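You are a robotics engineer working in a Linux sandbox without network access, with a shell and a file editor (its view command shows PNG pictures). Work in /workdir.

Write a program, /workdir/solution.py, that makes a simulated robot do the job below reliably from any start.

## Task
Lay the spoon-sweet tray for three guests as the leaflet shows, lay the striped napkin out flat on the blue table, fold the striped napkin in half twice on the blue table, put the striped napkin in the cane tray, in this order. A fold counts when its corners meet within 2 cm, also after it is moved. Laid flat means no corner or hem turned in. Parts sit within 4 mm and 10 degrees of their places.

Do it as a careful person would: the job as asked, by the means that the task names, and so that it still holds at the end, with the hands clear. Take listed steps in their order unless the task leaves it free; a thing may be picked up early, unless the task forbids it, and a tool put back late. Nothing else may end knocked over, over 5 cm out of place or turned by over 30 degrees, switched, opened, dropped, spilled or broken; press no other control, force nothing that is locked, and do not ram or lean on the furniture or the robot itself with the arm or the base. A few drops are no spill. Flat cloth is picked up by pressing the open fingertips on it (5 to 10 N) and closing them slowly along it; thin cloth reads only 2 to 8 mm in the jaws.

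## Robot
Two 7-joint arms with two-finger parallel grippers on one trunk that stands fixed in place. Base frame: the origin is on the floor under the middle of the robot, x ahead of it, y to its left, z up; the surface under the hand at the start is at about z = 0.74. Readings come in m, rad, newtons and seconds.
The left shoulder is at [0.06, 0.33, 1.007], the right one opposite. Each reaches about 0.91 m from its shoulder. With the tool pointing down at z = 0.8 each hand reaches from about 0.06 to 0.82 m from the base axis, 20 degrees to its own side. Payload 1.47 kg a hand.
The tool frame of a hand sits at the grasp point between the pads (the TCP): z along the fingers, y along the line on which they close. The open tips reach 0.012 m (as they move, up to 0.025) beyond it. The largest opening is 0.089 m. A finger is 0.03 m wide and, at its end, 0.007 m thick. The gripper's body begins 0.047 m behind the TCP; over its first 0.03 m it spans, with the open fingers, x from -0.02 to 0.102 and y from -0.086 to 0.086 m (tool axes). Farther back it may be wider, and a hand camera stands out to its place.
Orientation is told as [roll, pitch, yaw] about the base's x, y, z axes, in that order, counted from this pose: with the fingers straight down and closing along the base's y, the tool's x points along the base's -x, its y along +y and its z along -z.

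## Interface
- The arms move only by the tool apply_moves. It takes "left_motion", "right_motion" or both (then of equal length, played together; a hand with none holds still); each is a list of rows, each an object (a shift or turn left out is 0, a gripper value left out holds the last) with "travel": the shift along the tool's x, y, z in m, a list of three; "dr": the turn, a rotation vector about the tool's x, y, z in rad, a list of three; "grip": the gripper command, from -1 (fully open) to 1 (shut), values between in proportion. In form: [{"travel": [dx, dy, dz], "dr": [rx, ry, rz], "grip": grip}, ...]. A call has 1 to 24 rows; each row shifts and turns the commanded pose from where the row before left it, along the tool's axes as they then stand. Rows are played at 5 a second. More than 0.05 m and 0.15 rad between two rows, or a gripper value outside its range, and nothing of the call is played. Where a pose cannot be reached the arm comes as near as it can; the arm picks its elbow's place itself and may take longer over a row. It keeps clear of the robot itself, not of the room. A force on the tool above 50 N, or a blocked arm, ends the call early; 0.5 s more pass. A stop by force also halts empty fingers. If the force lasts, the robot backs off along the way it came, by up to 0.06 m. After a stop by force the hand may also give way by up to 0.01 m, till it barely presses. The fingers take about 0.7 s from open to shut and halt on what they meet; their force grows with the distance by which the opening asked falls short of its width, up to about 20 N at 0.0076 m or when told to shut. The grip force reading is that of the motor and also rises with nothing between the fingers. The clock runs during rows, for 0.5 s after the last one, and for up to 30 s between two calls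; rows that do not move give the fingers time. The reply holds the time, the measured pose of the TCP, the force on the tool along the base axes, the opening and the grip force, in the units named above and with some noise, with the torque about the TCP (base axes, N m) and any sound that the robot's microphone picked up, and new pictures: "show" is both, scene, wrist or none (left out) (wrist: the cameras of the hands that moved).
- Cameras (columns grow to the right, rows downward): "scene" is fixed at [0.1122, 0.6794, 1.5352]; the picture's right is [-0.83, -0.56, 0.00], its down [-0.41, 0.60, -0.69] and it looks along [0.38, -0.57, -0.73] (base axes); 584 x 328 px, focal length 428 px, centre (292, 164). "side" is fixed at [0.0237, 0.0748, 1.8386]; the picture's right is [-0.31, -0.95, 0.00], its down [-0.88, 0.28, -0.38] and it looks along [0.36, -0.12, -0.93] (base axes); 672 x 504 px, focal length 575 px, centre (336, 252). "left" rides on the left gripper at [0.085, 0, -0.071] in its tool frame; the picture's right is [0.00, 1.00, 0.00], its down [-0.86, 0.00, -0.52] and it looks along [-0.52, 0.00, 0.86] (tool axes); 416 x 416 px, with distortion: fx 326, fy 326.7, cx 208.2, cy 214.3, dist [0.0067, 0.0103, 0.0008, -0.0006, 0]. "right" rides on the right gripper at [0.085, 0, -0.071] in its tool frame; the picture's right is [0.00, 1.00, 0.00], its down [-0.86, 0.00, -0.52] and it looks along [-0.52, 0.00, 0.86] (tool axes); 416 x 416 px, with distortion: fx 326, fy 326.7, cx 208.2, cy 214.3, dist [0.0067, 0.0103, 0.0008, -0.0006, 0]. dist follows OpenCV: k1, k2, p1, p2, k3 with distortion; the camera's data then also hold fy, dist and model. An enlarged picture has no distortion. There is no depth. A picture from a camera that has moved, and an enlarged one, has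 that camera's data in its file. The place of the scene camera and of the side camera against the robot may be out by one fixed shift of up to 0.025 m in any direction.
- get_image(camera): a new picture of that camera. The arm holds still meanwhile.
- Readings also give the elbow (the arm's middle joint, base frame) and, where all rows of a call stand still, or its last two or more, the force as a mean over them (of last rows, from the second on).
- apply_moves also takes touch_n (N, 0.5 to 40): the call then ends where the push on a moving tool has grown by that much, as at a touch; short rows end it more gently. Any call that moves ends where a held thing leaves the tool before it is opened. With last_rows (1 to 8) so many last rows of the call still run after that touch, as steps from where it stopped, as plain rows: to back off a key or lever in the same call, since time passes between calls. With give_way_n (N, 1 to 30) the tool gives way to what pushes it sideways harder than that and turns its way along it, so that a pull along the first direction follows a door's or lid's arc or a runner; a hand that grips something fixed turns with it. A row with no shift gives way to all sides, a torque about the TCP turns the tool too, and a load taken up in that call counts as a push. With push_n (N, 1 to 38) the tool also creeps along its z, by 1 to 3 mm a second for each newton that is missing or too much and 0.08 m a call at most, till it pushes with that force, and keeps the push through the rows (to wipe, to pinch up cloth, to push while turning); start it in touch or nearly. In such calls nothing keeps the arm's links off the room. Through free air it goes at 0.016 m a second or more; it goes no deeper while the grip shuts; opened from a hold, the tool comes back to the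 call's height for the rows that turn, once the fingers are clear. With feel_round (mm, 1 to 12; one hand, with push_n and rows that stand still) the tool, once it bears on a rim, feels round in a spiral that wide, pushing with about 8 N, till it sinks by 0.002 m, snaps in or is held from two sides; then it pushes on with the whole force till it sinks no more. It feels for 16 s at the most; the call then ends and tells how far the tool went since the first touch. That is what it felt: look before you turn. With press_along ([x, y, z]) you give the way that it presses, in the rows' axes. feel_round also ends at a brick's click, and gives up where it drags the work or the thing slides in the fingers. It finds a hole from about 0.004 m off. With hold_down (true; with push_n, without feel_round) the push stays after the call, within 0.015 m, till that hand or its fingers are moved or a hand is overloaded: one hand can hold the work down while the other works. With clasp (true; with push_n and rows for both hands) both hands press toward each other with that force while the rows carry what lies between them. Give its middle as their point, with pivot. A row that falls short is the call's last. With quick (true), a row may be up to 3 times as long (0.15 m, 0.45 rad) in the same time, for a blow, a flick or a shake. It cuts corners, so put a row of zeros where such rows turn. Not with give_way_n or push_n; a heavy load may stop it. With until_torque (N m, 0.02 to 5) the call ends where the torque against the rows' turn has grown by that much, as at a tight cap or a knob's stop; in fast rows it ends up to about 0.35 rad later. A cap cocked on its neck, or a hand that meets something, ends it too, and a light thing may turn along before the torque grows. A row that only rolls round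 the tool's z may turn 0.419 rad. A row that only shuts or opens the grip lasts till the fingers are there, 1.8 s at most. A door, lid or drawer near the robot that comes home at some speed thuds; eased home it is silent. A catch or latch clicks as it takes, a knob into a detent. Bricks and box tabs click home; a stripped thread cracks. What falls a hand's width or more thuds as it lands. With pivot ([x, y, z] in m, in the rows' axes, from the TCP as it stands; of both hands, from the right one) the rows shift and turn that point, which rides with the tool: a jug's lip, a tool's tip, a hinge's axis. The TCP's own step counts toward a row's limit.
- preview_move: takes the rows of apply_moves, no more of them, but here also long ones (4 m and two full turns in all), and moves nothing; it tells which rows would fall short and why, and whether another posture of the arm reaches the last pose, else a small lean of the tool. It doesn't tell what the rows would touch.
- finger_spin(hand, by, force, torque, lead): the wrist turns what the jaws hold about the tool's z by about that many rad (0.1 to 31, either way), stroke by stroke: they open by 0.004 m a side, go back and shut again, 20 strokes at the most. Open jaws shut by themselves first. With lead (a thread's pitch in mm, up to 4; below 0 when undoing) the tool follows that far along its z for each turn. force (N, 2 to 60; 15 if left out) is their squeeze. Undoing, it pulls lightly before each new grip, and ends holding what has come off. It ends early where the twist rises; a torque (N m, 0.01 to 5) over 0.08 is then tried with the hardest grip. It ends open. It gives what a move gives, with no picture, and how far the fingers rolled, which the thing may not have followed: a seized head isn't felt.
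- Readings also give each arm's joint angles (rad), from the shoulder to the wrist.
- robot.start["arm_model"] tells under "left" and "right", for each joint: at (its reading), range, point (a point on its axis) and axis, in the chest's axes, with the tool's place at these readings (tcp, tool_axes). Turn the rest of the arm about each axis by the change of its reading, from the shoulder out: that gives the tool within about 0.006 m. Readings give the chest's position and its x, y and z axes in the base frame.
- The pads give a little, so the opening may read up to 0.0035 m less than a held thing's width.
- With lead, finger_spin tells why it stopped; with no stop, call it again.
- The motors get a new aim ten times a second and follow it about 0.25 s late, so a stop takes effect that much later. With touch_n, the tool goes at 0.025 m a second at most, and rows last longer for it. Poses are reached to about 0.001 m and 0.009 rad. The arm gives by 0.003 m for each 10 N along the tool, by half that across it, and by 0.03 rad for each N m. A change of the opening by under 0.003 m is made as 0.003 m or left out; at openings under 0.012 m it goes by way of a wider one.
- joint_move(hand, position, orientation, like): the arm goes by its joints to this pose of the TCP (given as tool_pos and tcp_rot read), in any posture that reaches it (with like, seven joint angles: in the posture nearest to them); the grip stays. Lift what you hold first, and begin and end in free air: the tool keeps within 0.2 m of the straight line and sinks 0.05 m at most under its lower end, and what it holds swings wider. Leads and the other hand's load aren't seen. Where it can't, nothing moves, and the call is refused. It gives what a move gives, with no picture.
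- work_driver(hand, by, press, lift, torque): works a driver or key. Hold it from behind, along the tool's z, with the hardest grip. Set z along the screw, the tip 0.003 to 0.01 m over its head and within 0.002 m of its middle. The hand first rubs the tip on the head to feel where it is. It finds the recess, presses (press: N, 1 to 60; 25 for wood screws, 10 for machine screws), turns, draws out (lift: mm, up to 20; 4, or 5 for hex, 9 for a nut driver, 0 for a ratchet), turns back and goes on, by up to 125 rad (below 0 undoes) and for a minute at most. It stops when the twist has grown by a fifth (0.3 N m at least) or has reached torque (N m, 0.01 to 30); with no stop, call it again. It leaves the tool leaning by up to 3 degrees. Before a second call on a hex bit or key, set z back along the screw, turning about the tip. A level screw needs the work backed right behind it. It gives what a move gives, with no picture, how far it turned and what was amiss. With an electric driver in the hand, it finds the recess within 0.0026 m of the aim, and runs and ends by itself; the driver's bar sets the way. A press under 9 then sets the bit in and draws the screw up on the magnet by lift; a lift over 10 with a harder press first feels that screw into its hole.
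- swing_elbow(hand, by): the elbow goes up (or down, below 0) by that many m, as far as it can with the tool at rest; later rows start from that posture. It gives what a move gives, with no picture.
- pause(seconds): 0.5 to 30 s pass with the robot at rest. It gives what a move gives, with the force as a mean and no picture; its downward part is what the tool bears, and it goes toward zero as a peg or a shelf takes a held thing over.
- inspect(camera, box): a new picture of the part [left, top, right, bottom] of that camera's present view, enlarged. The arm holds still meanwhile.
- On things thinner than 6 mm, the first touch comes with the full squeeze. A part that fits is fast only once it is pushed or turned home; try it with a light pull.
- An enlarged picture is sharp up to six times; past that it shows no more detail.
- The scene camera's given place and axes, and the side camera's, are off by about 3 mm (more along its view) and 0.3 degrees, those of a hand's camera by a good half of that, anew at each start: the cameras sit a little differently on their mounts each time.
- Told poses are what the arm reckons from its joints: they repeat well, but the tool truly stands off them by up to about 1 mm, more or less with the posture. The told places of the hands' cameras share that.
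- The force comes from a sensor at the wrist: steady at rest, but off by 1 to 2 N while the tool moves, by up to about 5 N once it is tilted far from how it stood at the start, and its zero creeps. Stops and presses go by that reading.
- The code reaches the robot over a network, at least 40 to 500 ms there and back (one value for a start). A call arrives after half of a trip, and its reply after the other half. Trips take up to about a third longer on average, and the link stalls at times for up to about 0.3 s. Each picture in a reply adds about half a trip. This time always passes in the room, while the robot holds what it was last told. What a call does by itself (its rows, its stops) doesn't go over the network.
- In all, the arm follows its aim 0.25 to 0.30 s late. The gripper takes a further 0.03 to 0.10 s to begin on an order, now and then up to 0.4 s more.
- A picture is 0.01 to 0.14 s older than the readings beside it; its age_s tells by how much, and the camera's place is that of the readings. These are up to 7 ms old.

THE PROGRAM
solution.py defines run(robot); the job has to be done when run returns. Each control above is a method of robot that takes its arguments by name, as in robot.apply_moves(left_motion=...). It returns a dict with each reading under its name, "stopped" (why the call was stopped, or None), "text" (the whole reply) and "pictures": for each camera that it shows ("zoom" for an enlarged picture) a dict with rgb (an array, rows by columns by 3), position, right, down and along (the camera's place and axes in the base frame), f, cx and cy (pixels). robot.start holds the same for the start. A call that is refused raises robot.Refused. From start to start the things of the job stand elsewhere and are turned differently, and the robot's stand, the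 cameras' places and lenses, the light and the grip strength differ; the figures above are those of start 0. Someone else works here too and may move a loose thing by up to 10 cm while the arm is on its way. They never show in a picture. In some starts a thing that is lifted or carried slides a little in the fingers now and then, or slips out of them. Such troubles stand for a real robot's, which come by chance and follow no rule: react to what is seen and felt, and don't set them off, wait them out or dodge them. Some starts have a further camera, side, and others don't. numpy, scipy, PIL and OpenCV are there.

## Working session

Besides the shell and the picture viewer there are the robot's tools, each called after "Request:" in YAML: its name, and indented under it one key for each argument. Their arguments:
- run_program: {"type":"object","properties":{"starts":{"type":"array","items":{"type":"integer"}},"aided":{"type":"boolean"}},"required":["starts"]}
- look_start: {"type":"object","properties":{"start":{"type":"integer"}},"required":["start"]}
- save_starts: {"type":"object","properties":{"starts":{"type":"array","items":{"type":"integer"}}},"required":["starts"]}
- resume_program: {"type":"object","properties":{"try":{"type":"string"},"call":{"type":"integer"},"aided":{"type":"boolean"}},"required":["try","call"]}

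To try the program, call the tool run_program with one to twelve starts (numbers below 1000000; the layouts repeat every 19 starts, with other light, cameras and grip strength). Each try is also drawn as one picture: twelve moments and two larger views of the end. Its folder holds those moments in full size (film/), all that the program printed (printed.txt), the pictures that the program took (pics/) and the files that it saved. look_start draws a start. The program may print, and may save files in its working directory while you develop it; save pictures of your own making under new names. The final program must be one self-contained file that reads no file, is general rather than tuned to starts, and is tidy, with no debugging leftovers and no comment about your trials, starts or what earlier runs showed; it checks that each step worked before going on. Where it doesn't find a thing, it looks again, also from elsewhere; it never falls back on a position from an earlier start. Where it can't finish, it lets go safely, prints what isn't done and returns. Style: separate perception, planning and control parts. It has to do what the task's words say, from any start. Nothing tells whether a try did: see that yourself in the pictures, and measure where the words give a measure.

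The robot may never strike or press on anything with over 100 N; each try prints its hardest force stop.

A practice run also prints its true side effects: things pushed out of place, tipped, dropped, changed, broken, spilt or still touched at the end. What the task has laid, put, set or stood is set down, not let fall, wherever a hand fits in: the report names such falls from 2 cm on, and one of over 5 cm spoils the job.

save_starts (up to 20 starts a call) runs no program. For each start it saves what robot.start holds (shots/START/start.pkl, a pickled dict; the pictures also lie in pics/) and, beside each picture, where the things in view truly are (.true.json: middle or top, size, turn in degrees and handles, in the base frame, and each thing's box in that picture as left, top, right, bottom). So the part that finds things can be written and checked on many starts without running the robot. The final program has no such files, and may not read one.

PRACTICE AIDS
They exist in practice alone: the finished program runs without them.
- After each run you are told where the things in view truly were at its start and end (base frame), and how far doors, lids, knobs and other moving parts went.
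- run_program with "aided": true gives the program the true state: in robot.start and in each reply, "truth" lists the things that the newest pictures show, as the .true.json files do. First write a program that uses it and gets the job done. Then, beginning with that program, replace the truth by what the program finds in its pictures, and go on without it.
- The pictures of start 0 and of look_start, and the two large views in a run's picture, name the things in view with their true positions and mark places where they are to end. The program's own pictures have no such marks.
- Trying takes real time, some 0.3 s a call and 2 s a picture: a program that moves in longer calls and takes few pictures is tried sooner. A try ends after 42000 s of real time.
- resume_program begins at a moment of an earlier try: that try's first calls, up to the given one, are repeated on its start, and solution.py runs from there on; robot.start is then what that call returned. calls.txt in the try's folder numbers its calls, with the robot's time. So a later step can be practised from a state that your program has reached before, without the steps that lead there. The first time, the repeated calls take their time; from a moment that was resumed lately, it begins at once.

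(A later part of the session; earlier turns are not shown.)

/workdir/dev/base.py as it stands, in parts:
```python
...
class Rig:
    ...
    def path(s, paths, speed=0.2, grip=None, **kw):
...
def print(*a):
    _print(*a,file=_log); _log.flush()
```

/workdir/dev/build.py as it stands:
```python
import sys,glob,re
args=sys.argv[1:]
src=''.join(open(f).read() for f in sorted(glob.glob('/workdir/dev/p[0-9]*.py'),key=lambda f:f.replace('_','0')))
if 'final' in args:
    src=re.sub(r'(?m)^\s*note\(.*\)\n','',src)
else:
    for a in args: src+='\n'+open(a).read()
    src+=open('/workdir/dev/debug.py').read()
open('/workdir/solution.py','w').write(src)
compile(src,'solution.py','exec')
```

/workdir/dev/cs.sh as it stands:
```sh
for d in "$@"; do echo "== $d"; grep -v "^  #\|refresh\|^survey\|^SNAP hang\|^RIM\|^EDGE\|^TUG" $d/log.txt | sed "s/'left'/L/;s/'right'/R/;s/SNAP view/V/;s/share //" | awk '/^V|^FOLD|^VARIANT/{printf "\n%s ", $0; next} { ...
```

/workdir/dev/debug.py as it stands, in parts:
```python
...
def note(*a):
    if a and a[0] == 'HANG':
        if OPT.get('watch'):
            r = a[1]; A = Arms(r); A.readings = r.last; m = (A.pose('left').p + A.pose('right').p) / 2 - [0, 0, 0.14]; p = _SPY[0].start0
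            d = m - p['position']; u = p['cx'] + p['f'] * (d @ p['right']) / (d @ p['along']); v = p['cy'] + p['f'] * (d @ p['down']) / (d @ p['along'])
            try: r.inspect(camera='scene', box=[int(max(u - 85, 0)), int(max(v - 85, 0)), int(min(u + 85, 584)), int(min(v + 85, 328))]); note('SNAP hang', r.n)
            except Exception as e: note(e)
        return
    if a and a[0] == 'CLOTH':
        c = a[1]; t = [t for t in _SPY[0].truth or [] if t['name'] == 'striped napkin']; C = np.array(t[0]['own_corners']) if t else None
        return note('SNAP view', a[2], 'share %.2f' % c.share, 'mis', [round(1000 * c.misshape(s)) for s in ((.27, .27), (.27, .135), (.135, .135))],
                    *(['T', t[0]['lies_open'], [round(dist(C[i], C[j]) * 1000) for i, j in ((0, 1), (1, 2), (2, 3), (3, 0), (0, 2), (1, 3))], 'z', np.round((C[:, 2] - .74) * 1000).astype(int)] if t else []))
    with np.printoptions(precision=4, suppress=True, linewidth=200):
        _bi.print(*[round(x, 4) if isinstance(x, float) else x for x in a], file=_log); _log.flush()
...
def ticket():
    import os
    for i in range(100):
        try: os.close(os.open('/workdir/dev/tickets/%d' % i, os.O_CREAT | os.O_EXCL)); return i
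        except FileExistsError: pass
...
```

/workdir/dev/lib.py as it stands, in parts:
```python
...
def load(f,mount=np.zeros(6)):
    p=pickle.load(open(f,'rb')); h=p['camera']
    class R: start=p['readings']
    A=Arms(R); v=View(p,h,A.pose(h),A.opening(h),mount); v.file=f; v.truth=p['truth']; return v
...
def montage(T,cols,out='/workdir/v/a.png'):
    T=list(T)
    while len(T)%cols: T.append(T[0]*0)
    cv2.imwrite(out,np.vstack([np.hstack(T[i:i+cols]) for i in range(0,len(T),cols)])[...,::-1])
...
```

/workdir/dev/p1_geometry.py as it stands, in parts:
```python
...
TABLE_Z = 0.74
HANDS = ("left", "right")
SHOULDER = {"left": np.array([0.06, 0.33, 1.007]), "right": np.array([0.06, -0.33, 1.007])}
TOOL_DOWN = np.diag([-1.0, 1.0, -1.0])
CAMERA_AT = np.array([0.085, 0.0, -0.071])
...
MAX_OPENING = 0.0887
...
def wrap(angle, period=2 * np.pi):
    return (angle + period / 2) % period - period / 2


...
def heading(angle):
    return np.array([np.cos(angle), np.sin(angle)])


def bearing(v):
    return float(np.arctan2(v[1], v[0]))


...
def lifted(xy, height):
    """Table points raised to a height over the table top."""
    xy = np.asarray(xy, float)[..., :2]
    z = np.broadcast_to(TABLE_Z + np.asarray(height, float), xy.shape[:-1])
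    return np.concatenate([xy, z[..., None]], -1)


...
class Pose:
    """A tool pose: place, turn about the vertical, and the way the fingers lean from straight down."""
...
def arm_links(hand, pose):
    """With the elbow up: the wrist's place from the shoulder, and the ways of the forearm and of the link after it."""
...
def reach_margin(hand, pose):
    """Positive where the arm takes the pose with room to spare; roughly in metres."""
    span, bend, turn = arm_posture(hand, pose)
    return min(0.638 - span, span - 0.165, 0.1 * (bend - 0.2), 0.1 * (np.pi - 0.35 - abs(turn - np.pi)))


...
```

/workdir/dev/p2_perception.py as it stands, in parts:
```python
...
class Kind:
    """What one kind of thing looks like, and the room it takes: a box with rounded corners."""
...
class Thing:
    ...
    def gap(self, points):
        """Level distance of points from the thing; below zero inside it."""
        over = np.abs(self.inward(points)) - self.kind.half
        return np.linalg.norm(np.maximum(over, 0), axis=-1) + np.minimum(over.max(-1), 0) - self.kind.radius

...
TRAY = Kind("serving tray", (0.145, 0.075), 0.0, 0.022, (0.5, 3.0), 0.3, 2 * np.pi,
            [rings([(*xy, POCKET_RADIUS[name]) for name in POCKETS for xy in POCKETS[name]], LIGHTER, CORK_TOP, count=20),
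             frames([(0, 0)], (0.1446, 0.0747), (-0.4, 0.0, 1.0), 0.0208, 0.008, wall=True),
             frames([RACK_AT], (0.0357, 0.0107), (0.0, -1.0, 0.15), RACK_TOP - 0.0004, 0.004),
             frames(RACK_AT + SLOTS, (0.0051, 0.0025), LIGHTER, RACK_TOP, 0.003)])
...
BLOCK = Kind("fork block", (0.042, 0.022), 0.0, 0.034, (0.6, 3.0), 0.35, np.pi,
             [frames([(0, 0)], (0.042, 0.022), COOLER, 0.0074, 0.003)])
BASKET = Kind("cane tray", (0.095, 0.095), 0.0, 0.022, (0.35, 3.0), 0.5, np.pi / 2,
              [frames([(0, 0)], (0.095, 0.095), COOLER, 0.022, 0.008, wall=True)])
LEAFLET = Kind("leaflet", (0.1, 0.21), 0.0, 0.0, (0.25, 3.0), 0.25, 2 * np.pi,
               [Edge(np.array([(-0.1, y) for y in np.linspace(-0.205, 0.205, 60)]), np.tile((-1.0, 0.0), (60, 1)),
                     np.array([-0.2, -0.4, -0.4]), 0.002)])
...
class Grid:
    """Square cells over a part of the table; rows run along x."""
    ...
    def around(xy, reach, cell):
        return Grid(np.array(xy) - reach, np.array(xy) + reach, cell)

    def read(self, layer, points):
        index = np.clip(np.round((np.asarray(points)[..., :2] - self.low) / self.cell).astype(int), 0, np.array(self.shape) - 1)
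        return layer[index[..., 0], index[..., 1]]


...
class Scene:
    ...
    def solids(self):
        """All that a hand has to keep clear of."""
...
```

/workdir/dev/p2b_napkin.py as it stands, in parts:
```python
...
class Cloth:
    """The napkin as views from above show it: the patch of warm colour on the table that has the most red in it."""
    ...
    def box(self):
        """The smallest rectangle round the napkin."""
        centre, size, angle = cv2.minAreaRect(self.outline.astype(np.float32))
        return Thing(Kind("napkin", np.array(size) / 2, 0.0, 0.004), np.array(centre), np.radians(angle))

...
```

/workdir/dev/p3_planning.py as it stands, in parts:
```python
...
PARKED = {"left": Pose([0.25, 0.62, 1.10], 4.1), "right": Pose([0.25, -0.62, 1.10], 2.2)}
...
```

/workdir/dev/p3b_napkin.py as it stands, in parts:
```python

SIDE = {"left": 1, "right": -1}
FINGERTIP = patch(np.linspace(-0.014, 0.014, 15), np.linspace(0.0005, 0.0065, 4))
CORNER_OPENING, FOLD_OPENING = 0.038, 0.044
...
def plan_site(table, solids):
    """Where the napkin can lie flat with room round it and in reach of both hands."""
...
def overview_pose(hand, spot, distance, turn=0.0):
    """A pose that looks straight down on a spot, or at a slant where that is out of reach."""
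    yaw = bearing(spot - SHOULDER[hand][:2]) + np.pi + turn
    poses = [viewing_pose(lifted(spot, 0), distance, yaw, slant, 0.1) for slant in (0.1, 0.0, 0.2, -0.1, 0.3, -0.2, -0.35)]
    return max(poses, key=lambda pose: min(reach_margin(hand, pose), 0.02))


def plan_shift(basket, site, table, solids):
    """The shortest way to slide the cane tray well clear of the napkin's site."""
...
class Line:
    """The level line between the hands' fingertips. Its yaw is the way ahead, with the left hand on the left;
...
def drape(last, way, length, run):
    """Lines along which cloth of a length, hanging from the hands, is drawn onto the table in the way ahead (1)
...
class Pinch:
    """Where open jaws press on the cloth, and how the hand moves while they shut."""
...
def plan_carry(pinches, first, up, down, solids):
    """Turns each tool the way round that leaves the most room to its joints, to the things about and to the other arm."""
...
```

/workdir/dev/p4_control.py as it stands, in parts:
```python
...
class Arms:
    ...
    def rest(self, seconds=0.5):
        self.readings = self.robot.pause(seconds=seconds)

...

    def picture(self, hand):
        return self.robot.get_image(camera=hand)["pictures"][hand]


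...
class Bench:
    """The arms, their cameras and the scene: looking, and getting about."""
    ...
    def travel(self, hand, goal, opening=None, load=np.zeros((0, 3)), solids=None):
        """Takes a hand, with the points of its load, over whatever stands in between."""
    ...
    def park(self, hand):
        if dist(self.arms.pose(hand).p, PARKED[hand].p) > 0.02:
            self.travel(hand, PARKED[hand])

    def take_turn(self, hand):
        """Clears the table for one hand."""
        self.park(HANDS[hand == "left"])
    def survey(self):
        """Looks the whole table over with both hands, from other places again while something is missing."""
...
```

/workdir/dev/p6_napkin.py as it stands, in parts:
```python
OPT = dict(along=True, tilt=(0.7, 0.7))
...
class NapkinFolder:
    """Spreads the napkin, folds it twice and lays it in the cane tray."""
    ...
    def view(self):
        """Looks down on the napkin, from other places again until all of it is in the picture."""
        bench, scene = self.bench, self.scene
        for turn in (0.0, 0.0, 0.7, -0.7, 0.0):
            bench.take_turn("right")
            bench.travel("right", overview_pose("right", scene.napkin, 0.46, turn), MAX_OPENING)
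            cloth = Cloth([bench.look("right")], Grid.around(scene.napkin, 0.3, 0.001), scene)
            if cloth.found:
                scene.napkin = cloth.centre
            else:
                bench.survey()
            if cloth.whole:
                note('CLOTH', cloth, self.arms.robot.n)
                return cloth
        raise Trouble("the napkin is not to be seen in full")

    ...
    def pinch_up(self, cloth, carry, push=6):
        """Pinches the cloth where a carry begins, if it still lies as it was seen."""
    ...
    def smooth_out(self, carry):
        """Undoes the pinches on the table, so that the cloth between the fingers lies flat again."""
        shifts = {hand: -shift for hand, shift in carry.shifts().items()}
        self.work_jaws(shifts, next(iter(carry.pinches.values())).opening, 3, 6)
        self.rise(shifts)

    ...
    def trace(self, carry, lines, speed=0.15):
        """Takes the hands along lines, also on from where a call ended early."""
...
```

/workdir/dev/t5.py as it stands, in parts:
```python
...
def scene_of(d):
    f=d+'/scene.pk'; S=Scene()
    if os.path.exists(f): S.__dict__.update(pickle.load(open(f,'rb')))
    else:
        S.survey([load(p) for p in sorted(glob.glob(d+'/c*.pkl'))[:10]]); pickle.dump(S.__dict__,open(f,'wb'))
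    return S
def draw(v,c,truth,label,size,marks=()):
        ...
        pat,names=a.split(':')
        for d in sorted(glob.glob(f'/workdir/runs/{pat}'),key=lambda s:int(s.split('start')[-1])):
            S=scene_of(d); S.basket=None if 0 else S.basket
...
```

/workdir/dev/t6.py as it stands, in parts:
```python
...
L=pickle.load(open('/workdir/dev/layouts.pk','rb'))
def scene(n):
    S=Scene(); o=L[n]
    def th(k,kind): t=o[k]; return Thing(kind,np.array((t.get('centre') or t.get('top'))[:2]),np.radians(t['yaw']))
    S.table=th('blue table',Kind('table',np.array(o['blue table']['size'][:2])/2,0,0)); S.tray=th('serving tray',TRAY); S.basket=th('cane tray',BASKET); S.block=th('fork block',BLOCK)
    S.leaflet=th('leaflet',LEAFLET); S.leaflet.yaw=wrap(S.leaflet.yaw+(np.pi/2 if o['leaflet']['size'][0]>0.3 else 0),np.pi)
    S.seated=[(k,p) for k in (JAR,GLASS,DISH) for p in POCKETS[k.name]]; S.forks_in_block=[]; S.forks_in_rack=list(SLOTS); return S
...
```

```bash
cd /workdir
grep -h "^TUG" runs/026_start15*/log.txt | awk '{print $2,$3,$4,$5,$6,$7,$8,$12}' | head -0; for s in 150 151 152 153 154 155 156 157; do grep -m1 "^TUG" runs/026_start$s/log.txt; grep -m1 "^EDGE" runs/026_start$s/log.txt; done
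cat > dev/t7.py <<'E'
import sys; sys.path.insert(0,'/workdir/dev')
from t6 import *
for n in range(19):
    S=scene(n); o=L[n]['striped napkin']; C=np.array(o['own_corners'])[:,:2]; c=np.array(o['centre'][:2])
    others=[t for t in S.solids() if t is not S.basket]; site=plan_site(S.table,others); home=S.basket.xy; S.basket.xy=S.basket.xy+plan_shift(S.basket,site,S.table,others)
    b=bearing(C[0]-C[3]); 
    ok=''
    for a in np.arange(0.4,2.5,0.2):
        e=C[0]+0.2*heading(b+a); ok+='E' if S.table.gap(e)>-0.02 else 'R' if reach_margin('right',Pose(lifted(e,0.04),bearing(e-SHOULDER['right'][:2])+np.pi))<0.005 else 'B' if S.basket.gap(e)<0.04 else 'o' if min(t.gap(e) for t in others)<0.04 else '.'
    print(n,'nap',c,'c0',C[0],'dir30 %.2f'%wrap(b-np.pi),'edge %.2f'%(-S.table.gap(C[0])),ok,'site',site.xy,'%.2f'%site.yaw,'home',home,'aside',S.basket.xy)
E
OMP_NUM_THREADS=1 python3 dev/t7.py
```

```text
TUG Tip(0.323 -0.086 t1.4 l0.29) Line(0.346 0.069 y1.78 s0.000 h0.006 t0.0) 0.0112
EDGE Tip(0.341 0.084 t1.8 l0.23) Tip(0.478 -0.048 t0.7 l0.61) 1.0537 0.0033
TUG Tip(0.481 -0.142 t1.6 l0.25) Line(0.323 -0.269 y3.19 s0.000 h0.006 t0.0) 0.0187
EDGE Tip(0.481 -0.115 t1.4 l0.88) Tip(0.591 -0.312 t1.3 l0.67) 2.0516 0.0254
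TUG Tip(0.356 -0.155 t1.7 l0.27) Line(0.338 -0.367 y3.80 s0.000 h0.006 t0.0) 0.0193
EDGE Tip(0.322 -0.381 t1.5 l0.43) Tip(0.568 -0.252 t1.6 l0.87) 2.3023 -0.0243
TUG Tip(0.461 -0.072 t1.4 l0.15) Line(0.378 -0.262 y3.49 s0.000 h0.006 t0.0) 0.0158
EDGE Tip(0.364 -0.275 t1.6 l0.19) Tip(0.624 -0.201 t1.4 l0.37) 0.8109 -0.0181
TUG Tip(0.524 -0.038 t1.5 l0.31) Line(0.330 -0.105 y2.85 s0.000 h0.006 t0.0) 0.02
EDGE Tip(0.316 -0.103 t1.7 l0.24) Tip(0.584 -0.192 t1.5 l0.63) 1.2974 0.0149
TUG Tip(0.451 -0.097 t1.4 l0.10) Line(0.315 -0.244 y3.35 s0.000 h0.006 t0.0) 0.0053
EDGE Tip(0.414 -0.069 t1.4 l0.77) Tip(0.299 -0.256 t1.6 l0.38) 1.8728 0.0163
TUG Tip(0.468 -0.136 t1.3 l0.18) Line(0.399 -0.332 y3.57 s0.000 h0.006 t0.0) 0.015
EDGE Tip(0.379 -0.344 t1.8 l0.27) Tip(0.598 -0.252 t0.5 l0.05) 0.647 -0.0376
TUG Tip(0.347 -0.008 t1.5 l0.17) Line(0.342 0.194 y1.96 s0.000 h0.006 t0.0) 0.0229
EDGE Tip(0.331 0.204 t1.6 l0.15) Tip(0.353 -0.060 t1.5 l1.00) 1.5467 0.0091
0 nap [ 0.468 -0.205] c0 [ 0.357 -0.154] dir30 0.25 edge 0.12 EEER....... site [ 0.448 -0.24 ] 0.50 home [ 0.466 -0.45 ] aside [ 0.4967 -0.5866]
1 nap [ 0.553 -0.135] c0 [ 0.462 -0.07 ] dir30 0.07 edge 0.12 EEE........ site [ 0.496 -0.144] -0.00 home [ 0.606 -0.383] aside [ 0.5997 -0.4627]
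2 nap [ 0.59  -0.136] c0 [ 0.525 -0.038] dir30 -0.29 edge 0.23 ........... site [ 0.468 -0.188] 0.15 home [ 0.504 -0.424] aside [ 0.4969 -0.5137]
3 nap [ 0.555 -0.143] c0 [ 0.453 -0.093] dir30 0.23 edge 0.16 E....BB.... site [ 0.488 -0.072] 0.15 home [ 0.518 -0.403] aside [ 0.5106 -0.4216]
4 nap [ 0.571 -0.184] c0 [ 0.468 -0.134] dir30 0.20 edge 0.13 EE......... site [ 0.496 -0.156] -0.00 home [ 0.579 -0.453] aside [ 0.5487 -0.5048]
5 nap [ 0.443 -0.072] c0 [ 0.349 -0.006] dir30 0.00 edge 0.16 EEER....... site [ 0.448 -0.24 ] 0.50 home [ 0.367 -0.377] aside [ 0.5898 -0.5295]
6 nap [ 0.524 -0.186] c0 [ 0.444 -0.099] dir30 -0.31 edge 0.10 EEEEEE..... site [ 0.524 -0.204] 0.25 home [ 0.61  -0.466] aside [ 0.606  -0.5158]
7 nap [ 0.574 -0.196] c0 [ 0.484 -0.122] dir30 -0.13 edge 0.14 EEEE....... site [ 0.52 -0.14] 0.20 home [ 0.516 -0.434] aside [ 0.5202 -0.4938]
8 nap [ 0.568 -0.094] c0 [0.496 0.002] dir30 -0.30 edge 0.16 EEEE....... site [ 0.496 -0.1  ] -0.00 home [ 0.46  -0.329] aside [ 0.4373 -0.4264]
9 nap [ 0.466 -0.163] c0 [ 0.364 -0.108] dir30 0.15 edge 0.17 ERRR....... site [ 0.428 -0.272] 0.55 home [ 0.455 -0.472] aside [ 0.542  -0.5817]
10 nap [ 0.462 -0.177] c0 [ 0.355 -0.131] dir30 0.31 edge 0.16 ERRR....... site [ 0.448 -0.24 ] 0.50 home [ 0.312 -0.42 ] aside [ 0.3664 -0.5598]
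11 nap [ 0.431 -0.24 ] c0 [ 0.339 -0.176] dir30 0.37 edge 0.15 ERRR....... site [ 0.416 -0.292] 0.50 home [ 0.342 -0.549] aside [ 0.3746 -0.6329]
12 nap [ 0.508 -0.041] c0 [0.399 0.   ] dir30 0.35 edge 0.11 EE......... site [ 0.48  -0.156] 0.30 home [ 0.416 -0.315] aside [ 0.428  -0.4846]
13 nap [ 0.386 -0.23 ] c0 [ 0.285 -0.172] dir30 0.11 edge 0.09 EEEERR..... site [ 0.404 -0.308] 0.50 home [ 0.404 -0.491] aside [ 0.5503 -0.6273]
14 nap [ 0.408 -0.039] c0 [ 0.292 -0.006] dir30 0.37 edge 0.10 EERR....... site [ 0.488 -0.112] 0.25 home [ 0.318 -0.269] aside [ 0.33   -0.4386]
15 nap [ 0.548 -0.224] c0 [ 0.434 -0.187] dir30 0.32 edge 0.09 EEE........ site [ 0.54  -0.292] 0.65 home [ 0.561 -0.462] aside [ 0.5269 -0.6081]
16 nap [ 0.529 -0.149] c0 [ 0.44  -0.086] dir30 0.18 edge 0.15 EE......... site [ 0.48 -0.16] 0.30 home [ 0.509 -0.385] aside [ 0.5168 -0.4947]
17 nap [ 0.403 -0.171] c0 [ 0.322 -0.084] dir30 -0.21 edge 0.13 EEEERRR.... site [ 0.444 -0.248] 0.50 home [ 0.396 -0.445] aside [ 0.371  -0.5521]
18 nap [ 0.572 -0.213] c0 [ 0.482 -0.139] dir30 0.04 edge 0.19 E.......... site [ 0.496 -0.316] 0.60 home [ 0.582 -0.518] aside [ 0.5733 -0.6277]
```

```bash
cd /workdir && cat > /tmp/e.py <<'E'
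import sys; sys.path.insert(0,'/workdir/dev')
from t5 import *
T=[]
for s,k in ((151,4),(153,4),(154,4)):
    d=f'/workdir/runs/026_start{s}'; S=scene_of(d)
    for nm,n in [l.split()[1:3] for l in open(d+'/log.txt') if l.startswith('SNAP view')][:6]:
        v=load(f'{d}/c{int(n):03d}.pkl'); t=[t for t in v.truth if t['name']=='striped napkin'][0]
        k=[t for t in v.truth if t['name']=='cane tray']
        if k: S.basket.xy=np.array((k[0].get('top') or k[0]['centre'])[:2])
        T.append(draw(v,Cloth([v],Grid.around(t['centre'][:2],0.28,0.001),S),t,f'{s}',290))
montage(T,6)
E
OMP_NUM_THREADS=1 python3 /tmp/e.py; W=150 dev/cs.sh runs/026_start15[134] | grep -v "^$" | cut -c1-150
```

```text
== runs/026_start151
VARIANT {'along': False, 'tilt': (0.7, 0.0), 'watch': True} | mount right [-0.2238  2.1321  0.5336  1.9103  0.7557  0.7075] 1.0 | SITE [ 0.484 -0.3  ]
V 49 0.33 mis [135, 119, 54] T 0.3 [51, 162, 124, 140, 207, 122] z [3 1 1 1] | PINCH {R: 0.0019} 0.0187 
V 60 0.49 mis [140, 103, 103] T 0.46 [59, 220, 188, 239, 279, 202] z [1 1 1 2] | PINCH {R: 0.0019, L: 0.0019} 0.0254 | SPAN 0.2064 0.225 1.6874 
V 81 0.95 mis [60, 131, 140] T 0.9 [264, 218, 243, 274, 338, 365] z [ 6 10  1  1] | PINCH {R: 0.0019, L: 0.0025} 0.0215 | SPAN 0.2518 0.2555 0.1107 
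V 104 1.02 mis [17, 133, 138] T 0.96 [262, 267, 264, 275, 380, 375] z [ 1  2 12  1] | PINCH {R: 0.0025, L: 0.0025} 0.0164 | SPAN 0.2604 0.254 0.0714 
V 127 0.99 mis [43, 137, 140] T 0.94 [276, 270, 267, 261, 381, 378] z [ 3  1 13  1] | PINCH {R: 0.0025, L: 0.0031} 0.0216 | SPAN 0.2591 0.2554 0.0154 
V 148 1.04 mis [7, 138, 142] T 0.99 [272, 269, 272, 277, 388, 383] z [4 4 5 1] | FLAT 
FOLD Line(0.480 -0.306 y0.60 s0.258 h0.100 t0.0) Line(0.420 -0.285 y0.85 s0.255 h0.008 t0.7) 0.0134 | PINCH {R: 0.0019, L: 0.0019} 0.0134 | TRACE shor
V 167 0.54 mis [135, 13, 148] T 0.51 [8, 275, 12, 277, 277, 276] z [1 8 7 2] 
FOLD Line(0.468 -0.229 y-0.82 s0.128 h0.100 t0.0) Line(0.417 -0.215 y-0.82 s0.125 h0.008 t0.0) 0.0145 | PINCH {R: 0.0015, L: 0.0043} 0.0145 
V 183 0.28 mis [147, 130, 20] T 0.26 [6, 15, 18, 21, 17, 23] z [1 6 1 1] 
== runs/026_start153
VARIANT {'along': False, 'tilt': (0.7, 0.0), 'watch': True} | mount right [ 0.8656  3.3984  0.6432 11.171   0.7882  0.1765] 0.9965 | SITE [ 0.532 -0.2
V 48 0.33 mis [130, 125, 37] T 0.31 [36, 186, 119, 162, 216, 149] z [1 1 1 1] | PINCH {R: 0.0024} 0.0158 
V 59 0.37 mis [219, 84, 103] T 0.35 [41, 229, 112, 236, 258, 221] z [18  1  1  1] | PINCH {R: 0.0048, L: 0.0027} 0.0192 | SPAN 0.2066 0.2303 1.4492 
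V 82 0.59 mis [159, 61, 124] T 0.56 [107, 259, 198, 259, 299, 295] z [ 2 17  1  2] | PINCH {R: 0.0024, L: 0.002} 0.0392 | SPAN 0.2466 0.2548 0.1352 
V 103 0.89 mis [37, 131, 132] T 0.85 [232, 253, 268, 269, 370, 352] z [1 3 1 2] | PINCH {R: 0.0044, L: 0.0024} 0.0263 | SPAN 0.2569 0.2549 0.3505 
V 124 1.00 mis [18, 134, 141] T 0.95 [244, 274, 270, 267, 371, 375] z [ 3 10  2  1] | PINCH {R: 0.0024, L: 0.0024} 0.0492 | SPAN 0.2572 0.2556 -0.1583
V 145 1.02 mis [11, 136, 141] T 0.97 [256, 272, 273, 272, 377, 381] z [1 5 1 1] | FLAT 
FOLD Line(0.534 -0.214 y0.46 s0.258 h0.100 t0.0) Line(0.473 -0.163 y1.21 s0.255 h0.008 t0.7) 0.0094 | PINCH {R: 0.0071, L: 0.002} 0.0094 
V 162 0.46 mis [191, 59, 137] T 0.44 [6, 238, 11, 225, 234, 230] z [12 12 81 73] | Traceback (most recent call last): |   File "solution.py", line 171
== runs/026_start154
VARIANT {'along': False, 'tilt': (0.7, 0.0), 'watch': True} | mount right [ 1.5182 -0.1433 -7.6944  2.8626  0.6276  0.0268] 0.984 | SITE [ 0.484 -0.21
V 48 0.34 mis [128, 119, 43] T 0.31 [54, 185, 124, 169, 227, 155] z [1 1 1 2] | PINCH {R: 0.0026} 0.02 
V 62 0.36 mis [187, 61, 102] T 0.35 [57, 220, 129, 237, 277, 194] z [6 1 1 1] | PINCH {R: 0.0036, L: 0.0089} 0.0149 | SPAN 0.2274 0.2537 0.2694 
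V 83 0.46 mis [144, 118, 157] T 0.44 [245, 251, 227, 258, 294, 32] z [1 1 1 2] | PINCH {R: 0.0017, L: 0.0026} 0.017 | SPAN 0.204 0.213 1.2514 
V 104 0.78 mis [87, 95, 126] T 0.74 [120, 234, 262, 258, 335, 261] z [3 0 2 6] | PINCH {R: 0.002, L: 0.0023} 0.0348 | SPAN 0.214 0.2304 1.7416 
V 123 0.74 mis [111, 105, 124] T 0.71 [134, 255, 217, 266, 301, 322] z [2 8 1 1] | PINCH {R: 0.0026, L: 0.0017} 0.0205 | SPAN 0.2438 0.2561 0.0017 
V 144 0.89 mis [58, 124, 137] T 0.84 [260, 258, 187, 272, 331, 357] z [2 4 1 1] | PINCH {R: 0.002, L: 0.0017} 0.0308 | SPAN 0.2561 0.2558 0.0924 
V 164 1.02 mis [11, 134, 138] T 0.97 [256, 269, 270, 272, 383, 372] z [ 5 15  4  1] | FLAT 
FOLD Line(0.479 -0.229 y0.51 s0.257 h0.100 t0.0) Line(0.417 -0.163 y1.01 s0.254 h0.008 t0.7) 0.0096 | PINCH {R: 0.002, L: 0.002} 0.0096 
V 180 0.46 mis [154, 77, 141] T 0.48 [46, 236, 7, 263, 269, 231] z [24 11  1  5] 
FOLD Line(0.442 -0.120 y-0.55 s0.116 h0.100 t0.0) Line(0.418 -0.137 y-0.55 s0.113 h0.008 t0.0) 0.0029 | PINCH {R: 0.0017, L: 0.0063} 0.0029 
V 196 0.27 mis [141, 140, 30] T 0.25 [6, 18, 10, 16, 13, 19] z [1 5 1 8] 
```

View /workdir/v/a.png

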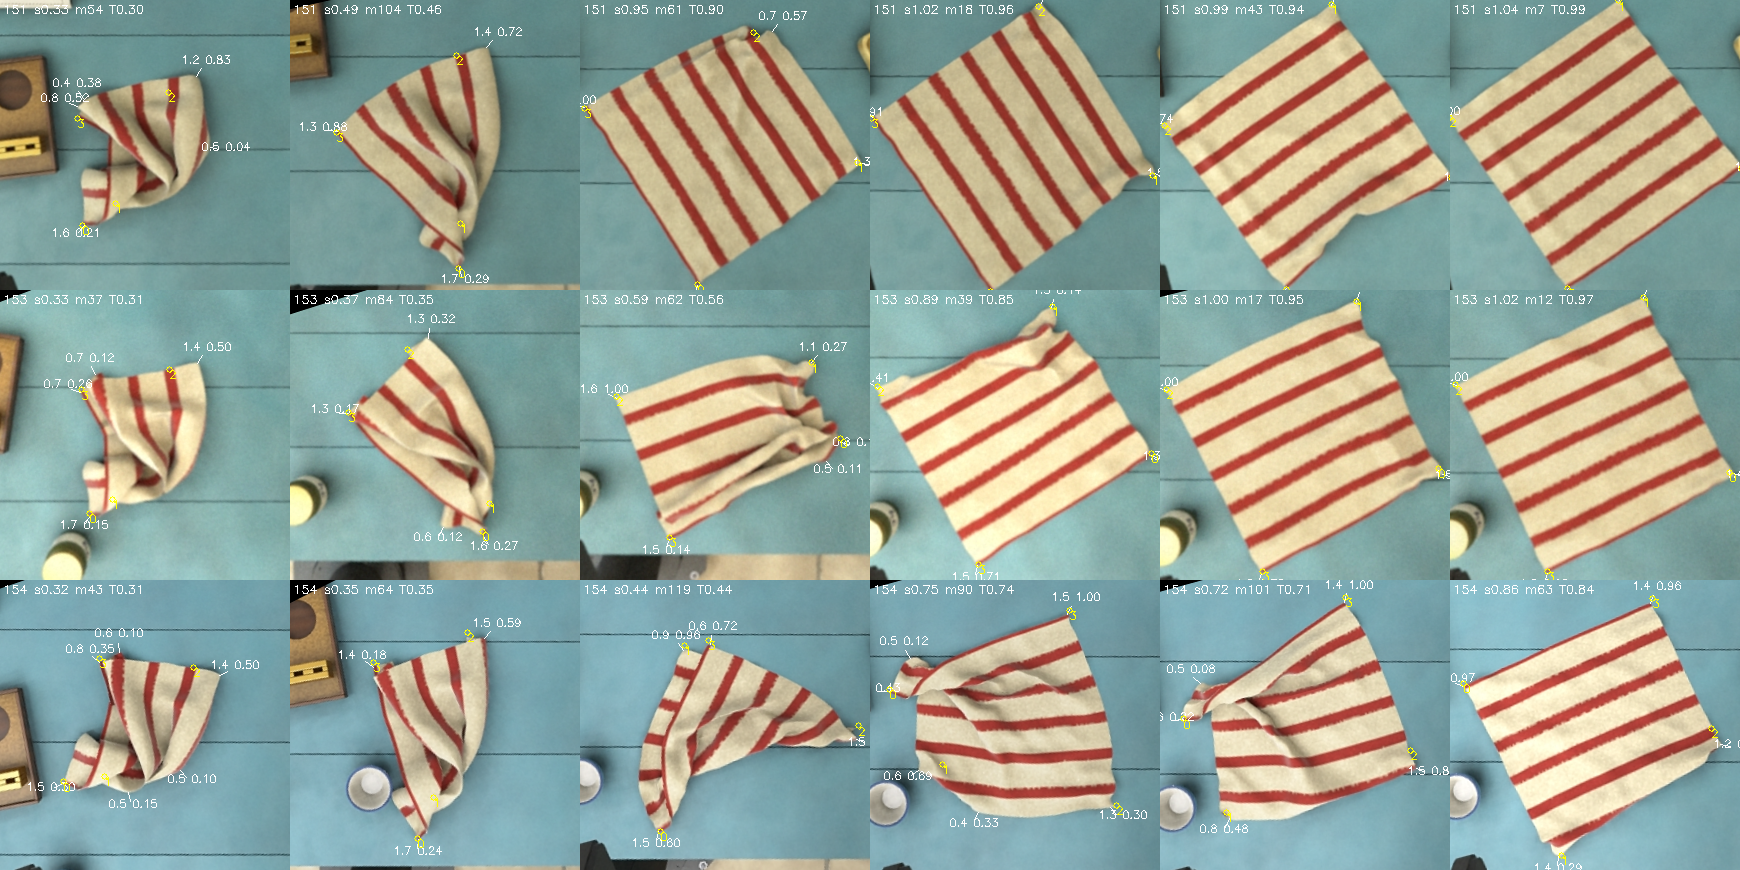

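```bash
cd /workdir && for s in 151 153 154; do grep -h "^EDGE\|pic right look<view" runs/026_start$s/log.txt | cut -c1-150 | sed 's/pic right look<view<//' | head -16; echo; done; OMP_NUM_THREADS=1 python3 dev/snaps.py 6 290 '026_start151:hang!' '026_start153:hang!' '026_start154:hang!'
```

```text
  #49 spread [[0.482,-0.139,0.743],[0.51,-0.182,0.741],[0.656,-0.252,0.741],[0.622,-0.133,0.741]] 0.3
  #60 spread [[0.303,-0.274,0.741],[0.362,-0.277,0.741],[0.582,-0.272,0.741],[0.481,-0.114,0.742]] 0.46
EDGE Tip(0.481 -0.115 t1.4 l0.88) Tip(0.591 -0.312 t1.3 l0.67) 2.0516 0.0254
  #81 spread [[0.298,-0.277,0.746],[0.458,-0.487,0.75],[0.628,-0.351,0.741],[0.529,-0.129,0.741]] 0.9
EDGE Tip(0.296 -0.278 t1.6 l0.56) Tip(0.455 -0.491 t1.3 l0.88) 2.6714 0.0215
  #104 spread [[0.298,-0.268,0.741],[0.451,-0.481,0.742],[0.672,-0.332,0.752],[0.525,-0.113,0.741]] 0.96
EDGE Tip(0.298 -0.268 t1.5 l0.74) Tip(0.524 -0.114 t1.5 l0.96) 2.7555 -0.0122
EDGE Tip(0.524 -0.114 t1.5 l0.96) Tip(0.298 -0.268 t1.5 l0.74) 2.7555 0.0164
  #127 spread [[0.448,-0.484,0.743],[0.675,-0.327,0.741],[0.516,-0.109,0.753],[0.302,-0.268,0.741]] 0.94
EDGE Tip(0.515 -0.106 t1.4 l0.82) Tip(0.673 -0.328 t1.5 l1.00) 3.0257 0.0216
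  #148 spread [[0.45,-0.497,0.744],[0.669,-0.336,0.744],[0.516,-0.115,0.745],[0.292,-0.269,0.741]] 0.99
  #167 fold [[0.612,-0.285,0.741],[0.613,-0.282,0.748],[0.423,-0.083,0.747],[0.415,-0.09,0.742]] 0.51
  #183 fold [[0.549,-0.265,0.741],[0.548,-0.262,0.746],[0.534,-0.258,0.741],[0.531,-0.276,0.741]] 0.26

  #48 spread [[0.462,-0.07,0.741],[0.481,-0.1,0.741],[0.651,-0.175,0.741],[0.624,-0.059,0.741]] 0.31
  #59 spread [[0.368,-0.273,0.758],[0.404,-0.282,0.741],[0.606,-0.174,0.741],[0.524,-0.097,0.741]] 0.35
EDGE Tip(0.364 -0.275 t1.6 l0.19) Tip(0.624 -0.201 t1.4 l0.37) 0.8109 -0.0181
EDGE Tip(0.624 -0.201 t1.4 l0.37) Tip(0.364 -0.275 t1.6 l0.19) 0.8109 -0.0415
EDGE Tip(0.522 -0.098 t1.3 l0.12) Tip(0.364 -0.275 t1.6 l0.19) 0.7731 0.0192
  #82 spread [[0.481,-0.385,0.742],[0.58,-0.346,0.757],[0.536,-0.091,0.741],[0.351,-0.161,0.742]] 0.56
EDGE Tip(0.535 -0.092 t1.6 l1.00) Tip(0.582 -0.349 t1.1 l0.32) 1.9415 0.0392
  #103 spread [[0.502,-0.399,0.741],[0.695,-0.27,0.743],[0.59,-0.04,0.741],[0.357,-0.173,0.742]] 0.85
EDGE Tip(0.359 -0.172 t1.5 l0.72) Tip(0.501 -0.398 t1.2 l0.56) 2.494 0.0263
  #124 spread [[0.493,-0.385,0.743],[0.712,-0.278,0.75],[0.597,-0.029,0.742],[0.358,-0.155,0.741]] 0.95
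EDGE Tip(0.597 -0.029 t1.5 l1.00) Tip(0.714 -0.279 t1.5 l1.00) 3.2177 0.0492
  #145 spread [[0.479,-0.39,0.741],[0.709,-0.277,0.745],[0.594,-0.031,0.741],[0.349,-0.151,0.741]] 0.97
  #160 fold [[0.632,-0.107,0.752],[0.636,-0.112,0.752],[0.411,-0.074,0.821],[0.418,-0.072,0.813]] 0.44
  #162 fold [[0.632,-0.107,0.752],[0.636,-0.112,0.752],[0.411,-0.074,0.821],[0.418,-0.072,0.813]] 0.44

  #48 spread [[0.525,-0.038,0.741],[0.532,-0.092,0.741],[0.675,-0.209,0.741],[0.687,-0.086,0.742]] 0.31
  #62 spread [[0.317,-0.103,0.746],[0.37,-0.124,0.741],[0.586,-0.168,0.741],[0.547,-0.045,0.741]] 0.35
EDGE Tip(0.316 -0.103 t1.7 l0.24) Tip(0.584 -0.192 t1.5 l0.63) 1.2974 0.0149
  #83 spread [[0.317,-0.138,0.741],[0.56,-0.17,0.741],[0.455,-0.398,0.741],[0.567,-0.201,0.742]] 0.44
EDGE Tip(0.316 -0.136 t1.5 l0.62) Tip(0.558 -0.170 t0.9 l0.98) 1.3272 0.017
  #104 spread [[0.532,-0.037,0.743],[0.434,-0.107,0.74],[0.38,-0.335,0.742],[0.635,-0.274,0.746]] 0.74
EDGE Tip(0.378 -0.330 t1.3 l0.30) Tip(0.635 -0.273 t1.5 l1.00) 1.7731 -0.0156
EDGE Tip(0.635 -0.273 t1.5 l1.00) Tip(0.378 -0.330 t1.3 l0.30) 1.7731 -0.0965
EDGE Tip(0.574 -0.058 t0.8 l0.09) Tip(0.635 -0.273 t1.5 l1.00) 1.2122 0.0348
  #123 spread [[0.5,-0.046,0.742],[0.378,-0.102,0.748],[0.459,-0.344,0.741],[0.659,-0.259,0.741]] 0.71
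EDGE Tip(0.438 -0.355 t1.4 l0.86) Tip(0.658 -0.258 t1.4 l1.00) 2.4769 -0.044
EDGE Tip(0.658 -0.258 t1.4 l1.00) Tip(0.438 -0.355 t1.4 l0.86) 2.4769 -0.102
EDGE Tip(0.370 -0.105 t0.8 l0.51) Tip(0.438 -0.355 t1.4 l0.86) 1.909 0.0205
  #144 spread [[0.531,-0.041,0.742],[0.305,-0.17,0.744],[0.472,-0.367,0.741],[0.642,-0.289,0.741]] 0.84
EDGE Tip(0.530 -0.040 t1.6 l1.00) Tip(0.641 -0.288 t1.4 l0.93) 3.2588 0.0308
  #162 spread [[0.527,-0.046,0.745],[0.307,-0.177,0.755],[0.43,-0.416,0.744],[0.664,-0.281,0.741]] 0.97
Traceback (most recent call last):
  File "/workdir/dev/snaps.py", line 12, in <module>
    v=load(f'{d}/c{int(n):03d}.pkl'); t=[t for t in v.truth or [] if t['name']=='striped napkin']; lab=d.split('start')[-1]+' '+nm+' #'+n
  File "/workdir/dev/lib.py", line 9, in load
    A=Arms(R); v=View(p,h,A.pose(h),A.opening(h),mount); v.file=f; v.truth=p['truth']; return v
                          ~~~~~~^^^
  File "src", line 1084, in pose
KeyError: 'scene_tool_pos'
```

View /workdir/v/a.png

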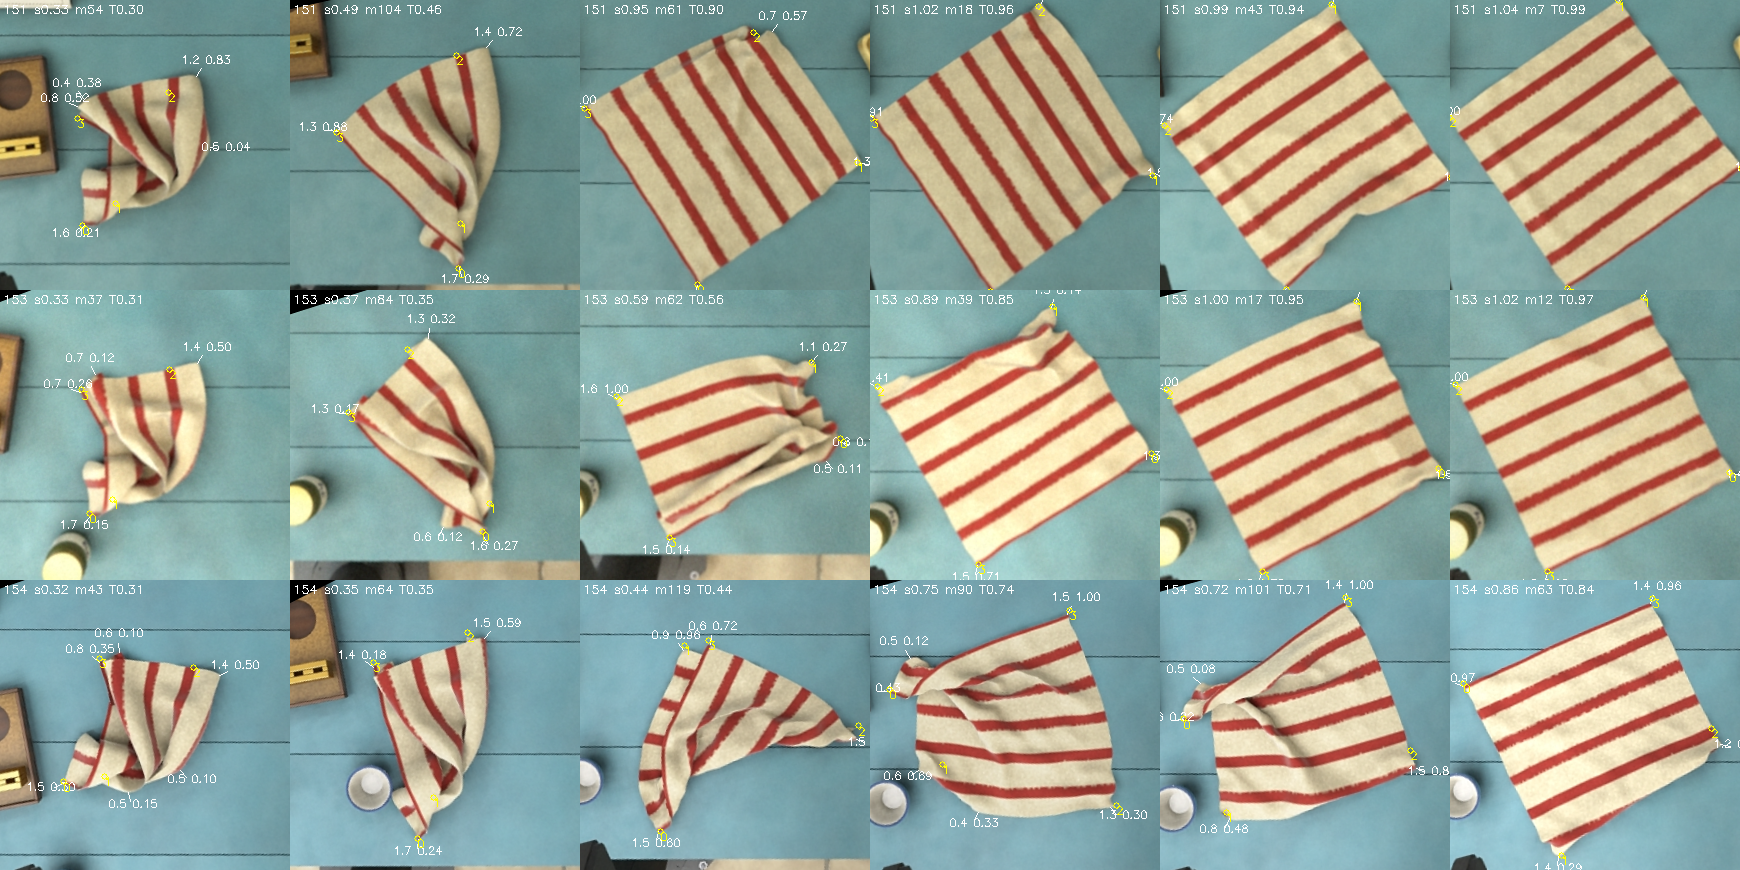

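```bash
cd /workdir && cp dev/p3b_napkin.py dev/old/p3b_026.py && cp dev/p6_napkin.py dev/old/p6_026.py && python3 - <<'E'
import re
def sub(f,a,b,n=1):
    s=open(f).read(); assert a in s,(f,a); open(f,'w').write(s.replace(a,b,n))
sub('dev/p4_control.py','''    def picture(self, hand):''','''    def unwind(self, hand):
        """Where the shoulder has wound up, brings it back with the hand staying where it is, high in free air."""
        joints, pose = list(self.readings[hand + "_joint angles"]), self.pose(hand)
        if abs(joints[2]) > 0.6:
            joints[:3] = -SIDE[hand] * bearing(arm_links(hand, pose)[0]), 0.0, 0.0
            joints[4] = 0.0
            try:
                self.readings = self.robot.joint_move(hand=hand, position=self.readings[hand + "_tool_pos"],
                                                      orientation=self.readings[hand + "_tcp_rot"], like=joints)
            except self.robot.Refused:
                pass
            note('UNWIND', hand, self.readings[hand + "_joint angles"])

    def picture(self, hand):''')
sub('dev/p4_control.py','''            self.travel(hand, PARKED[hand])

''','''            self.travel(hand, PARKED[hand])
        self.arms.unwind(hand)

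''')
sub('dev/p1_geometry.py','HANDS = ("left", "right")\n','HANDS = ("left", "right")\nSIDE = {"left": 1, "right": -1}\n')
sub('dev/p3b_napkin.py','SIDE = {"left": 1, "right": -1}\n','')
sub('dev/p6_napkin.py','''            cloth = Cloth([bench.look("right")]''','''            self.arms.unwind("right")
            cloth = Cloth([bench.look("right")]''')
E
cat > dev/xf.py <<'E'

def restore(robot, name):
    import os, pickle
    B = Bench(robot); B.arms.rest(); f = '/workdir/dev/state_%s.pk' % name
    if os.path.exists(f):
        for k, v in pickle.load(open(f, 'rb')).items():
            kind = {'table': None, 'tray': TRAY, 'block': BLOCK, 'basket': BASKET, 'leaflet': LEAFLET}[k]
            setattr(B.scene, k, Thing(kind or Kind('table', v[2], 0, 0), v[0], v[1]))
    else:
        B.survey(); pickle.dump({k: (t.xy, t.yaw, t.kind.half) for k in ('table', 'tray', 'block', 'basket', 'leaflet') for t in [getattr(B.scene, k)]}, open(f, 'wb'))
    return B

def run(robot):
    V = ticket(); robot.tag = 'cloth'; OPT.update(watch=True)
    B = restore(robot, '157'); N = NapkinFolder(B); S = B.scene; A = B.arms; S.napkin = np.array([0.39, -0.15])
    cloth = N.view(); box = cloth.box(); far = wrap(box.yaw, np.pi / 2); note('VARIANT', V, box.xy, far, S.basket.xy, S.basket.yaw)
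    kind, yaw, opening = VS[V]; yaw += far; ahead = heading(yaw); options = []
    for k in range(-2, 3):
        to = yaw + wrap(S.basket.yaw - yaw, np.pi / 2) + k * np.pi / 2
        if kind == 'centre':
            pinch = Pinch(box.xy, ahead, opening, np.zeros(2)); first = Line(box.xy, yaw, 0.0)
            up, down = [replace(first, height=0.1)], [Line(S.basket.xy, to, 0.0, h) for h in (0.1, 0.012)]
        else:
            edge = box.xy + 0.0675 * ahead; out = 0.003 if kind == 'plow' else -0.006
            pinch = Pinch(edge + (out - opening / 2) * ahead, -ahead, opening, -ahead * opening / 2)
            first = Line(pinch.xy + pinch.shift, yaw, 0.0); length = 0.135 + out - opening
            up = [replace(first, height=0.05), replace(first, height=0.13)]
            down = drape(Line(S.basket.xy + (length - 0.0675) * heading(to), to, 0.0, 0.01), 1, length + 0.005, 0.02)
            down.insert(0, replace(down[0], height=0.13))
        c = plan_carry({'right': pinch}, first, up, down, [s for s in S.solids() if s is not S.basket]); options.append((min(c.margin, 0.01) - 0.001 * abs(k), c))
    carry = max(options, key=lambda o: o[0])[1]; note('CARRY', carry.down[-1], carry.margin)
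    N.pinch_up(cloth, carry, 8)
    N.trace(carry, carry.up, 0.1); look(robot, A)
    N.trace(carry, carry.down, 0.1); look(robot, A)
    N.smooth_out(carry)
    B.travel('right', overview_pose('right', S.basket.xy, 0.3), MAX_OPENING); B.look('right'); note('SNAP end', robot.n)

def look(robot, A):
    m = A.pose('right').p - [0, 0, 0.05]; p = dict(position=np.array([0.1122, 0.6794, 1.5352]), right=np.array([-0.83, -0.56, 0]), down=np.array([-0.41, 0.6, -0.69]), along=np.array([0.38, -0.57, -0.73]))
    d = m - p['position']; u = 292 + 428 * (d @ p['right']) / (d @ p['along']); v = 164 + 428 * (d @ p['down']) / (d @ p['along'])
    robot.inspect(camera='scene', box=[int(max(u - 50, 0)), int(max(v - 50, 0)), int(min(u + 50, 584)), int(min(v + 50, 328))]); note('SNAP hang', robot.n)
    robot.get_image(camera='right'); note('SNAP hand', robot.n)

VS = [('centre', 0.0, 0.07), ('centre', np.pi / 2, 0.07), ('plow', 0.0, 0.06), ('top', np.pi, 0.05)]
E
cat > dev/raw.py <<'E'
# raw.py cols size 'run*:nameregex' ... : raw SNAP pictures
import sys,re,glob,pickle,cv2,numpy as np
cols,size=int(sys.argv[1]),int(sys.argv[2]); T=[]
for a in sys.argv[3:]:
    pat,names=a.split(':')
    for d in sorted(glob.glob(f'/workdir/runs/{pat}')):
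        L=[('',n) for n in names.split(',')] if names[0].isdigit() else [l.split()[1:3] for l in open(d+'/log.txt') if l.startswith('SNAP') and re.fullmatch(names,l.split()[1])]
        for nm,n in L:
            o=cv2.resize(pickle.load(open(f'{d}/c{int(n):03d}.pkl','rb'))['rgb'],(size,size),interpolation=cv2.INTER_AREA); cv2.putText(o,d.split('/')[-1][:12]+' '+nm+' #'+n,(3,13),0,0.42,(255,255,0),1); T.append(o)
while len(T)%cols: T.append(T[0]*0)
cv2.imwrite('/workdir/v/a.png',np.vstack([np.hstack(T[i:i+cols]) for i in range(0,len(T),cols)])[...,::-1])
E
rm -f dev/tickets/*; python3 dev/build.py dev/xf.py
```

```text
(no output)
```

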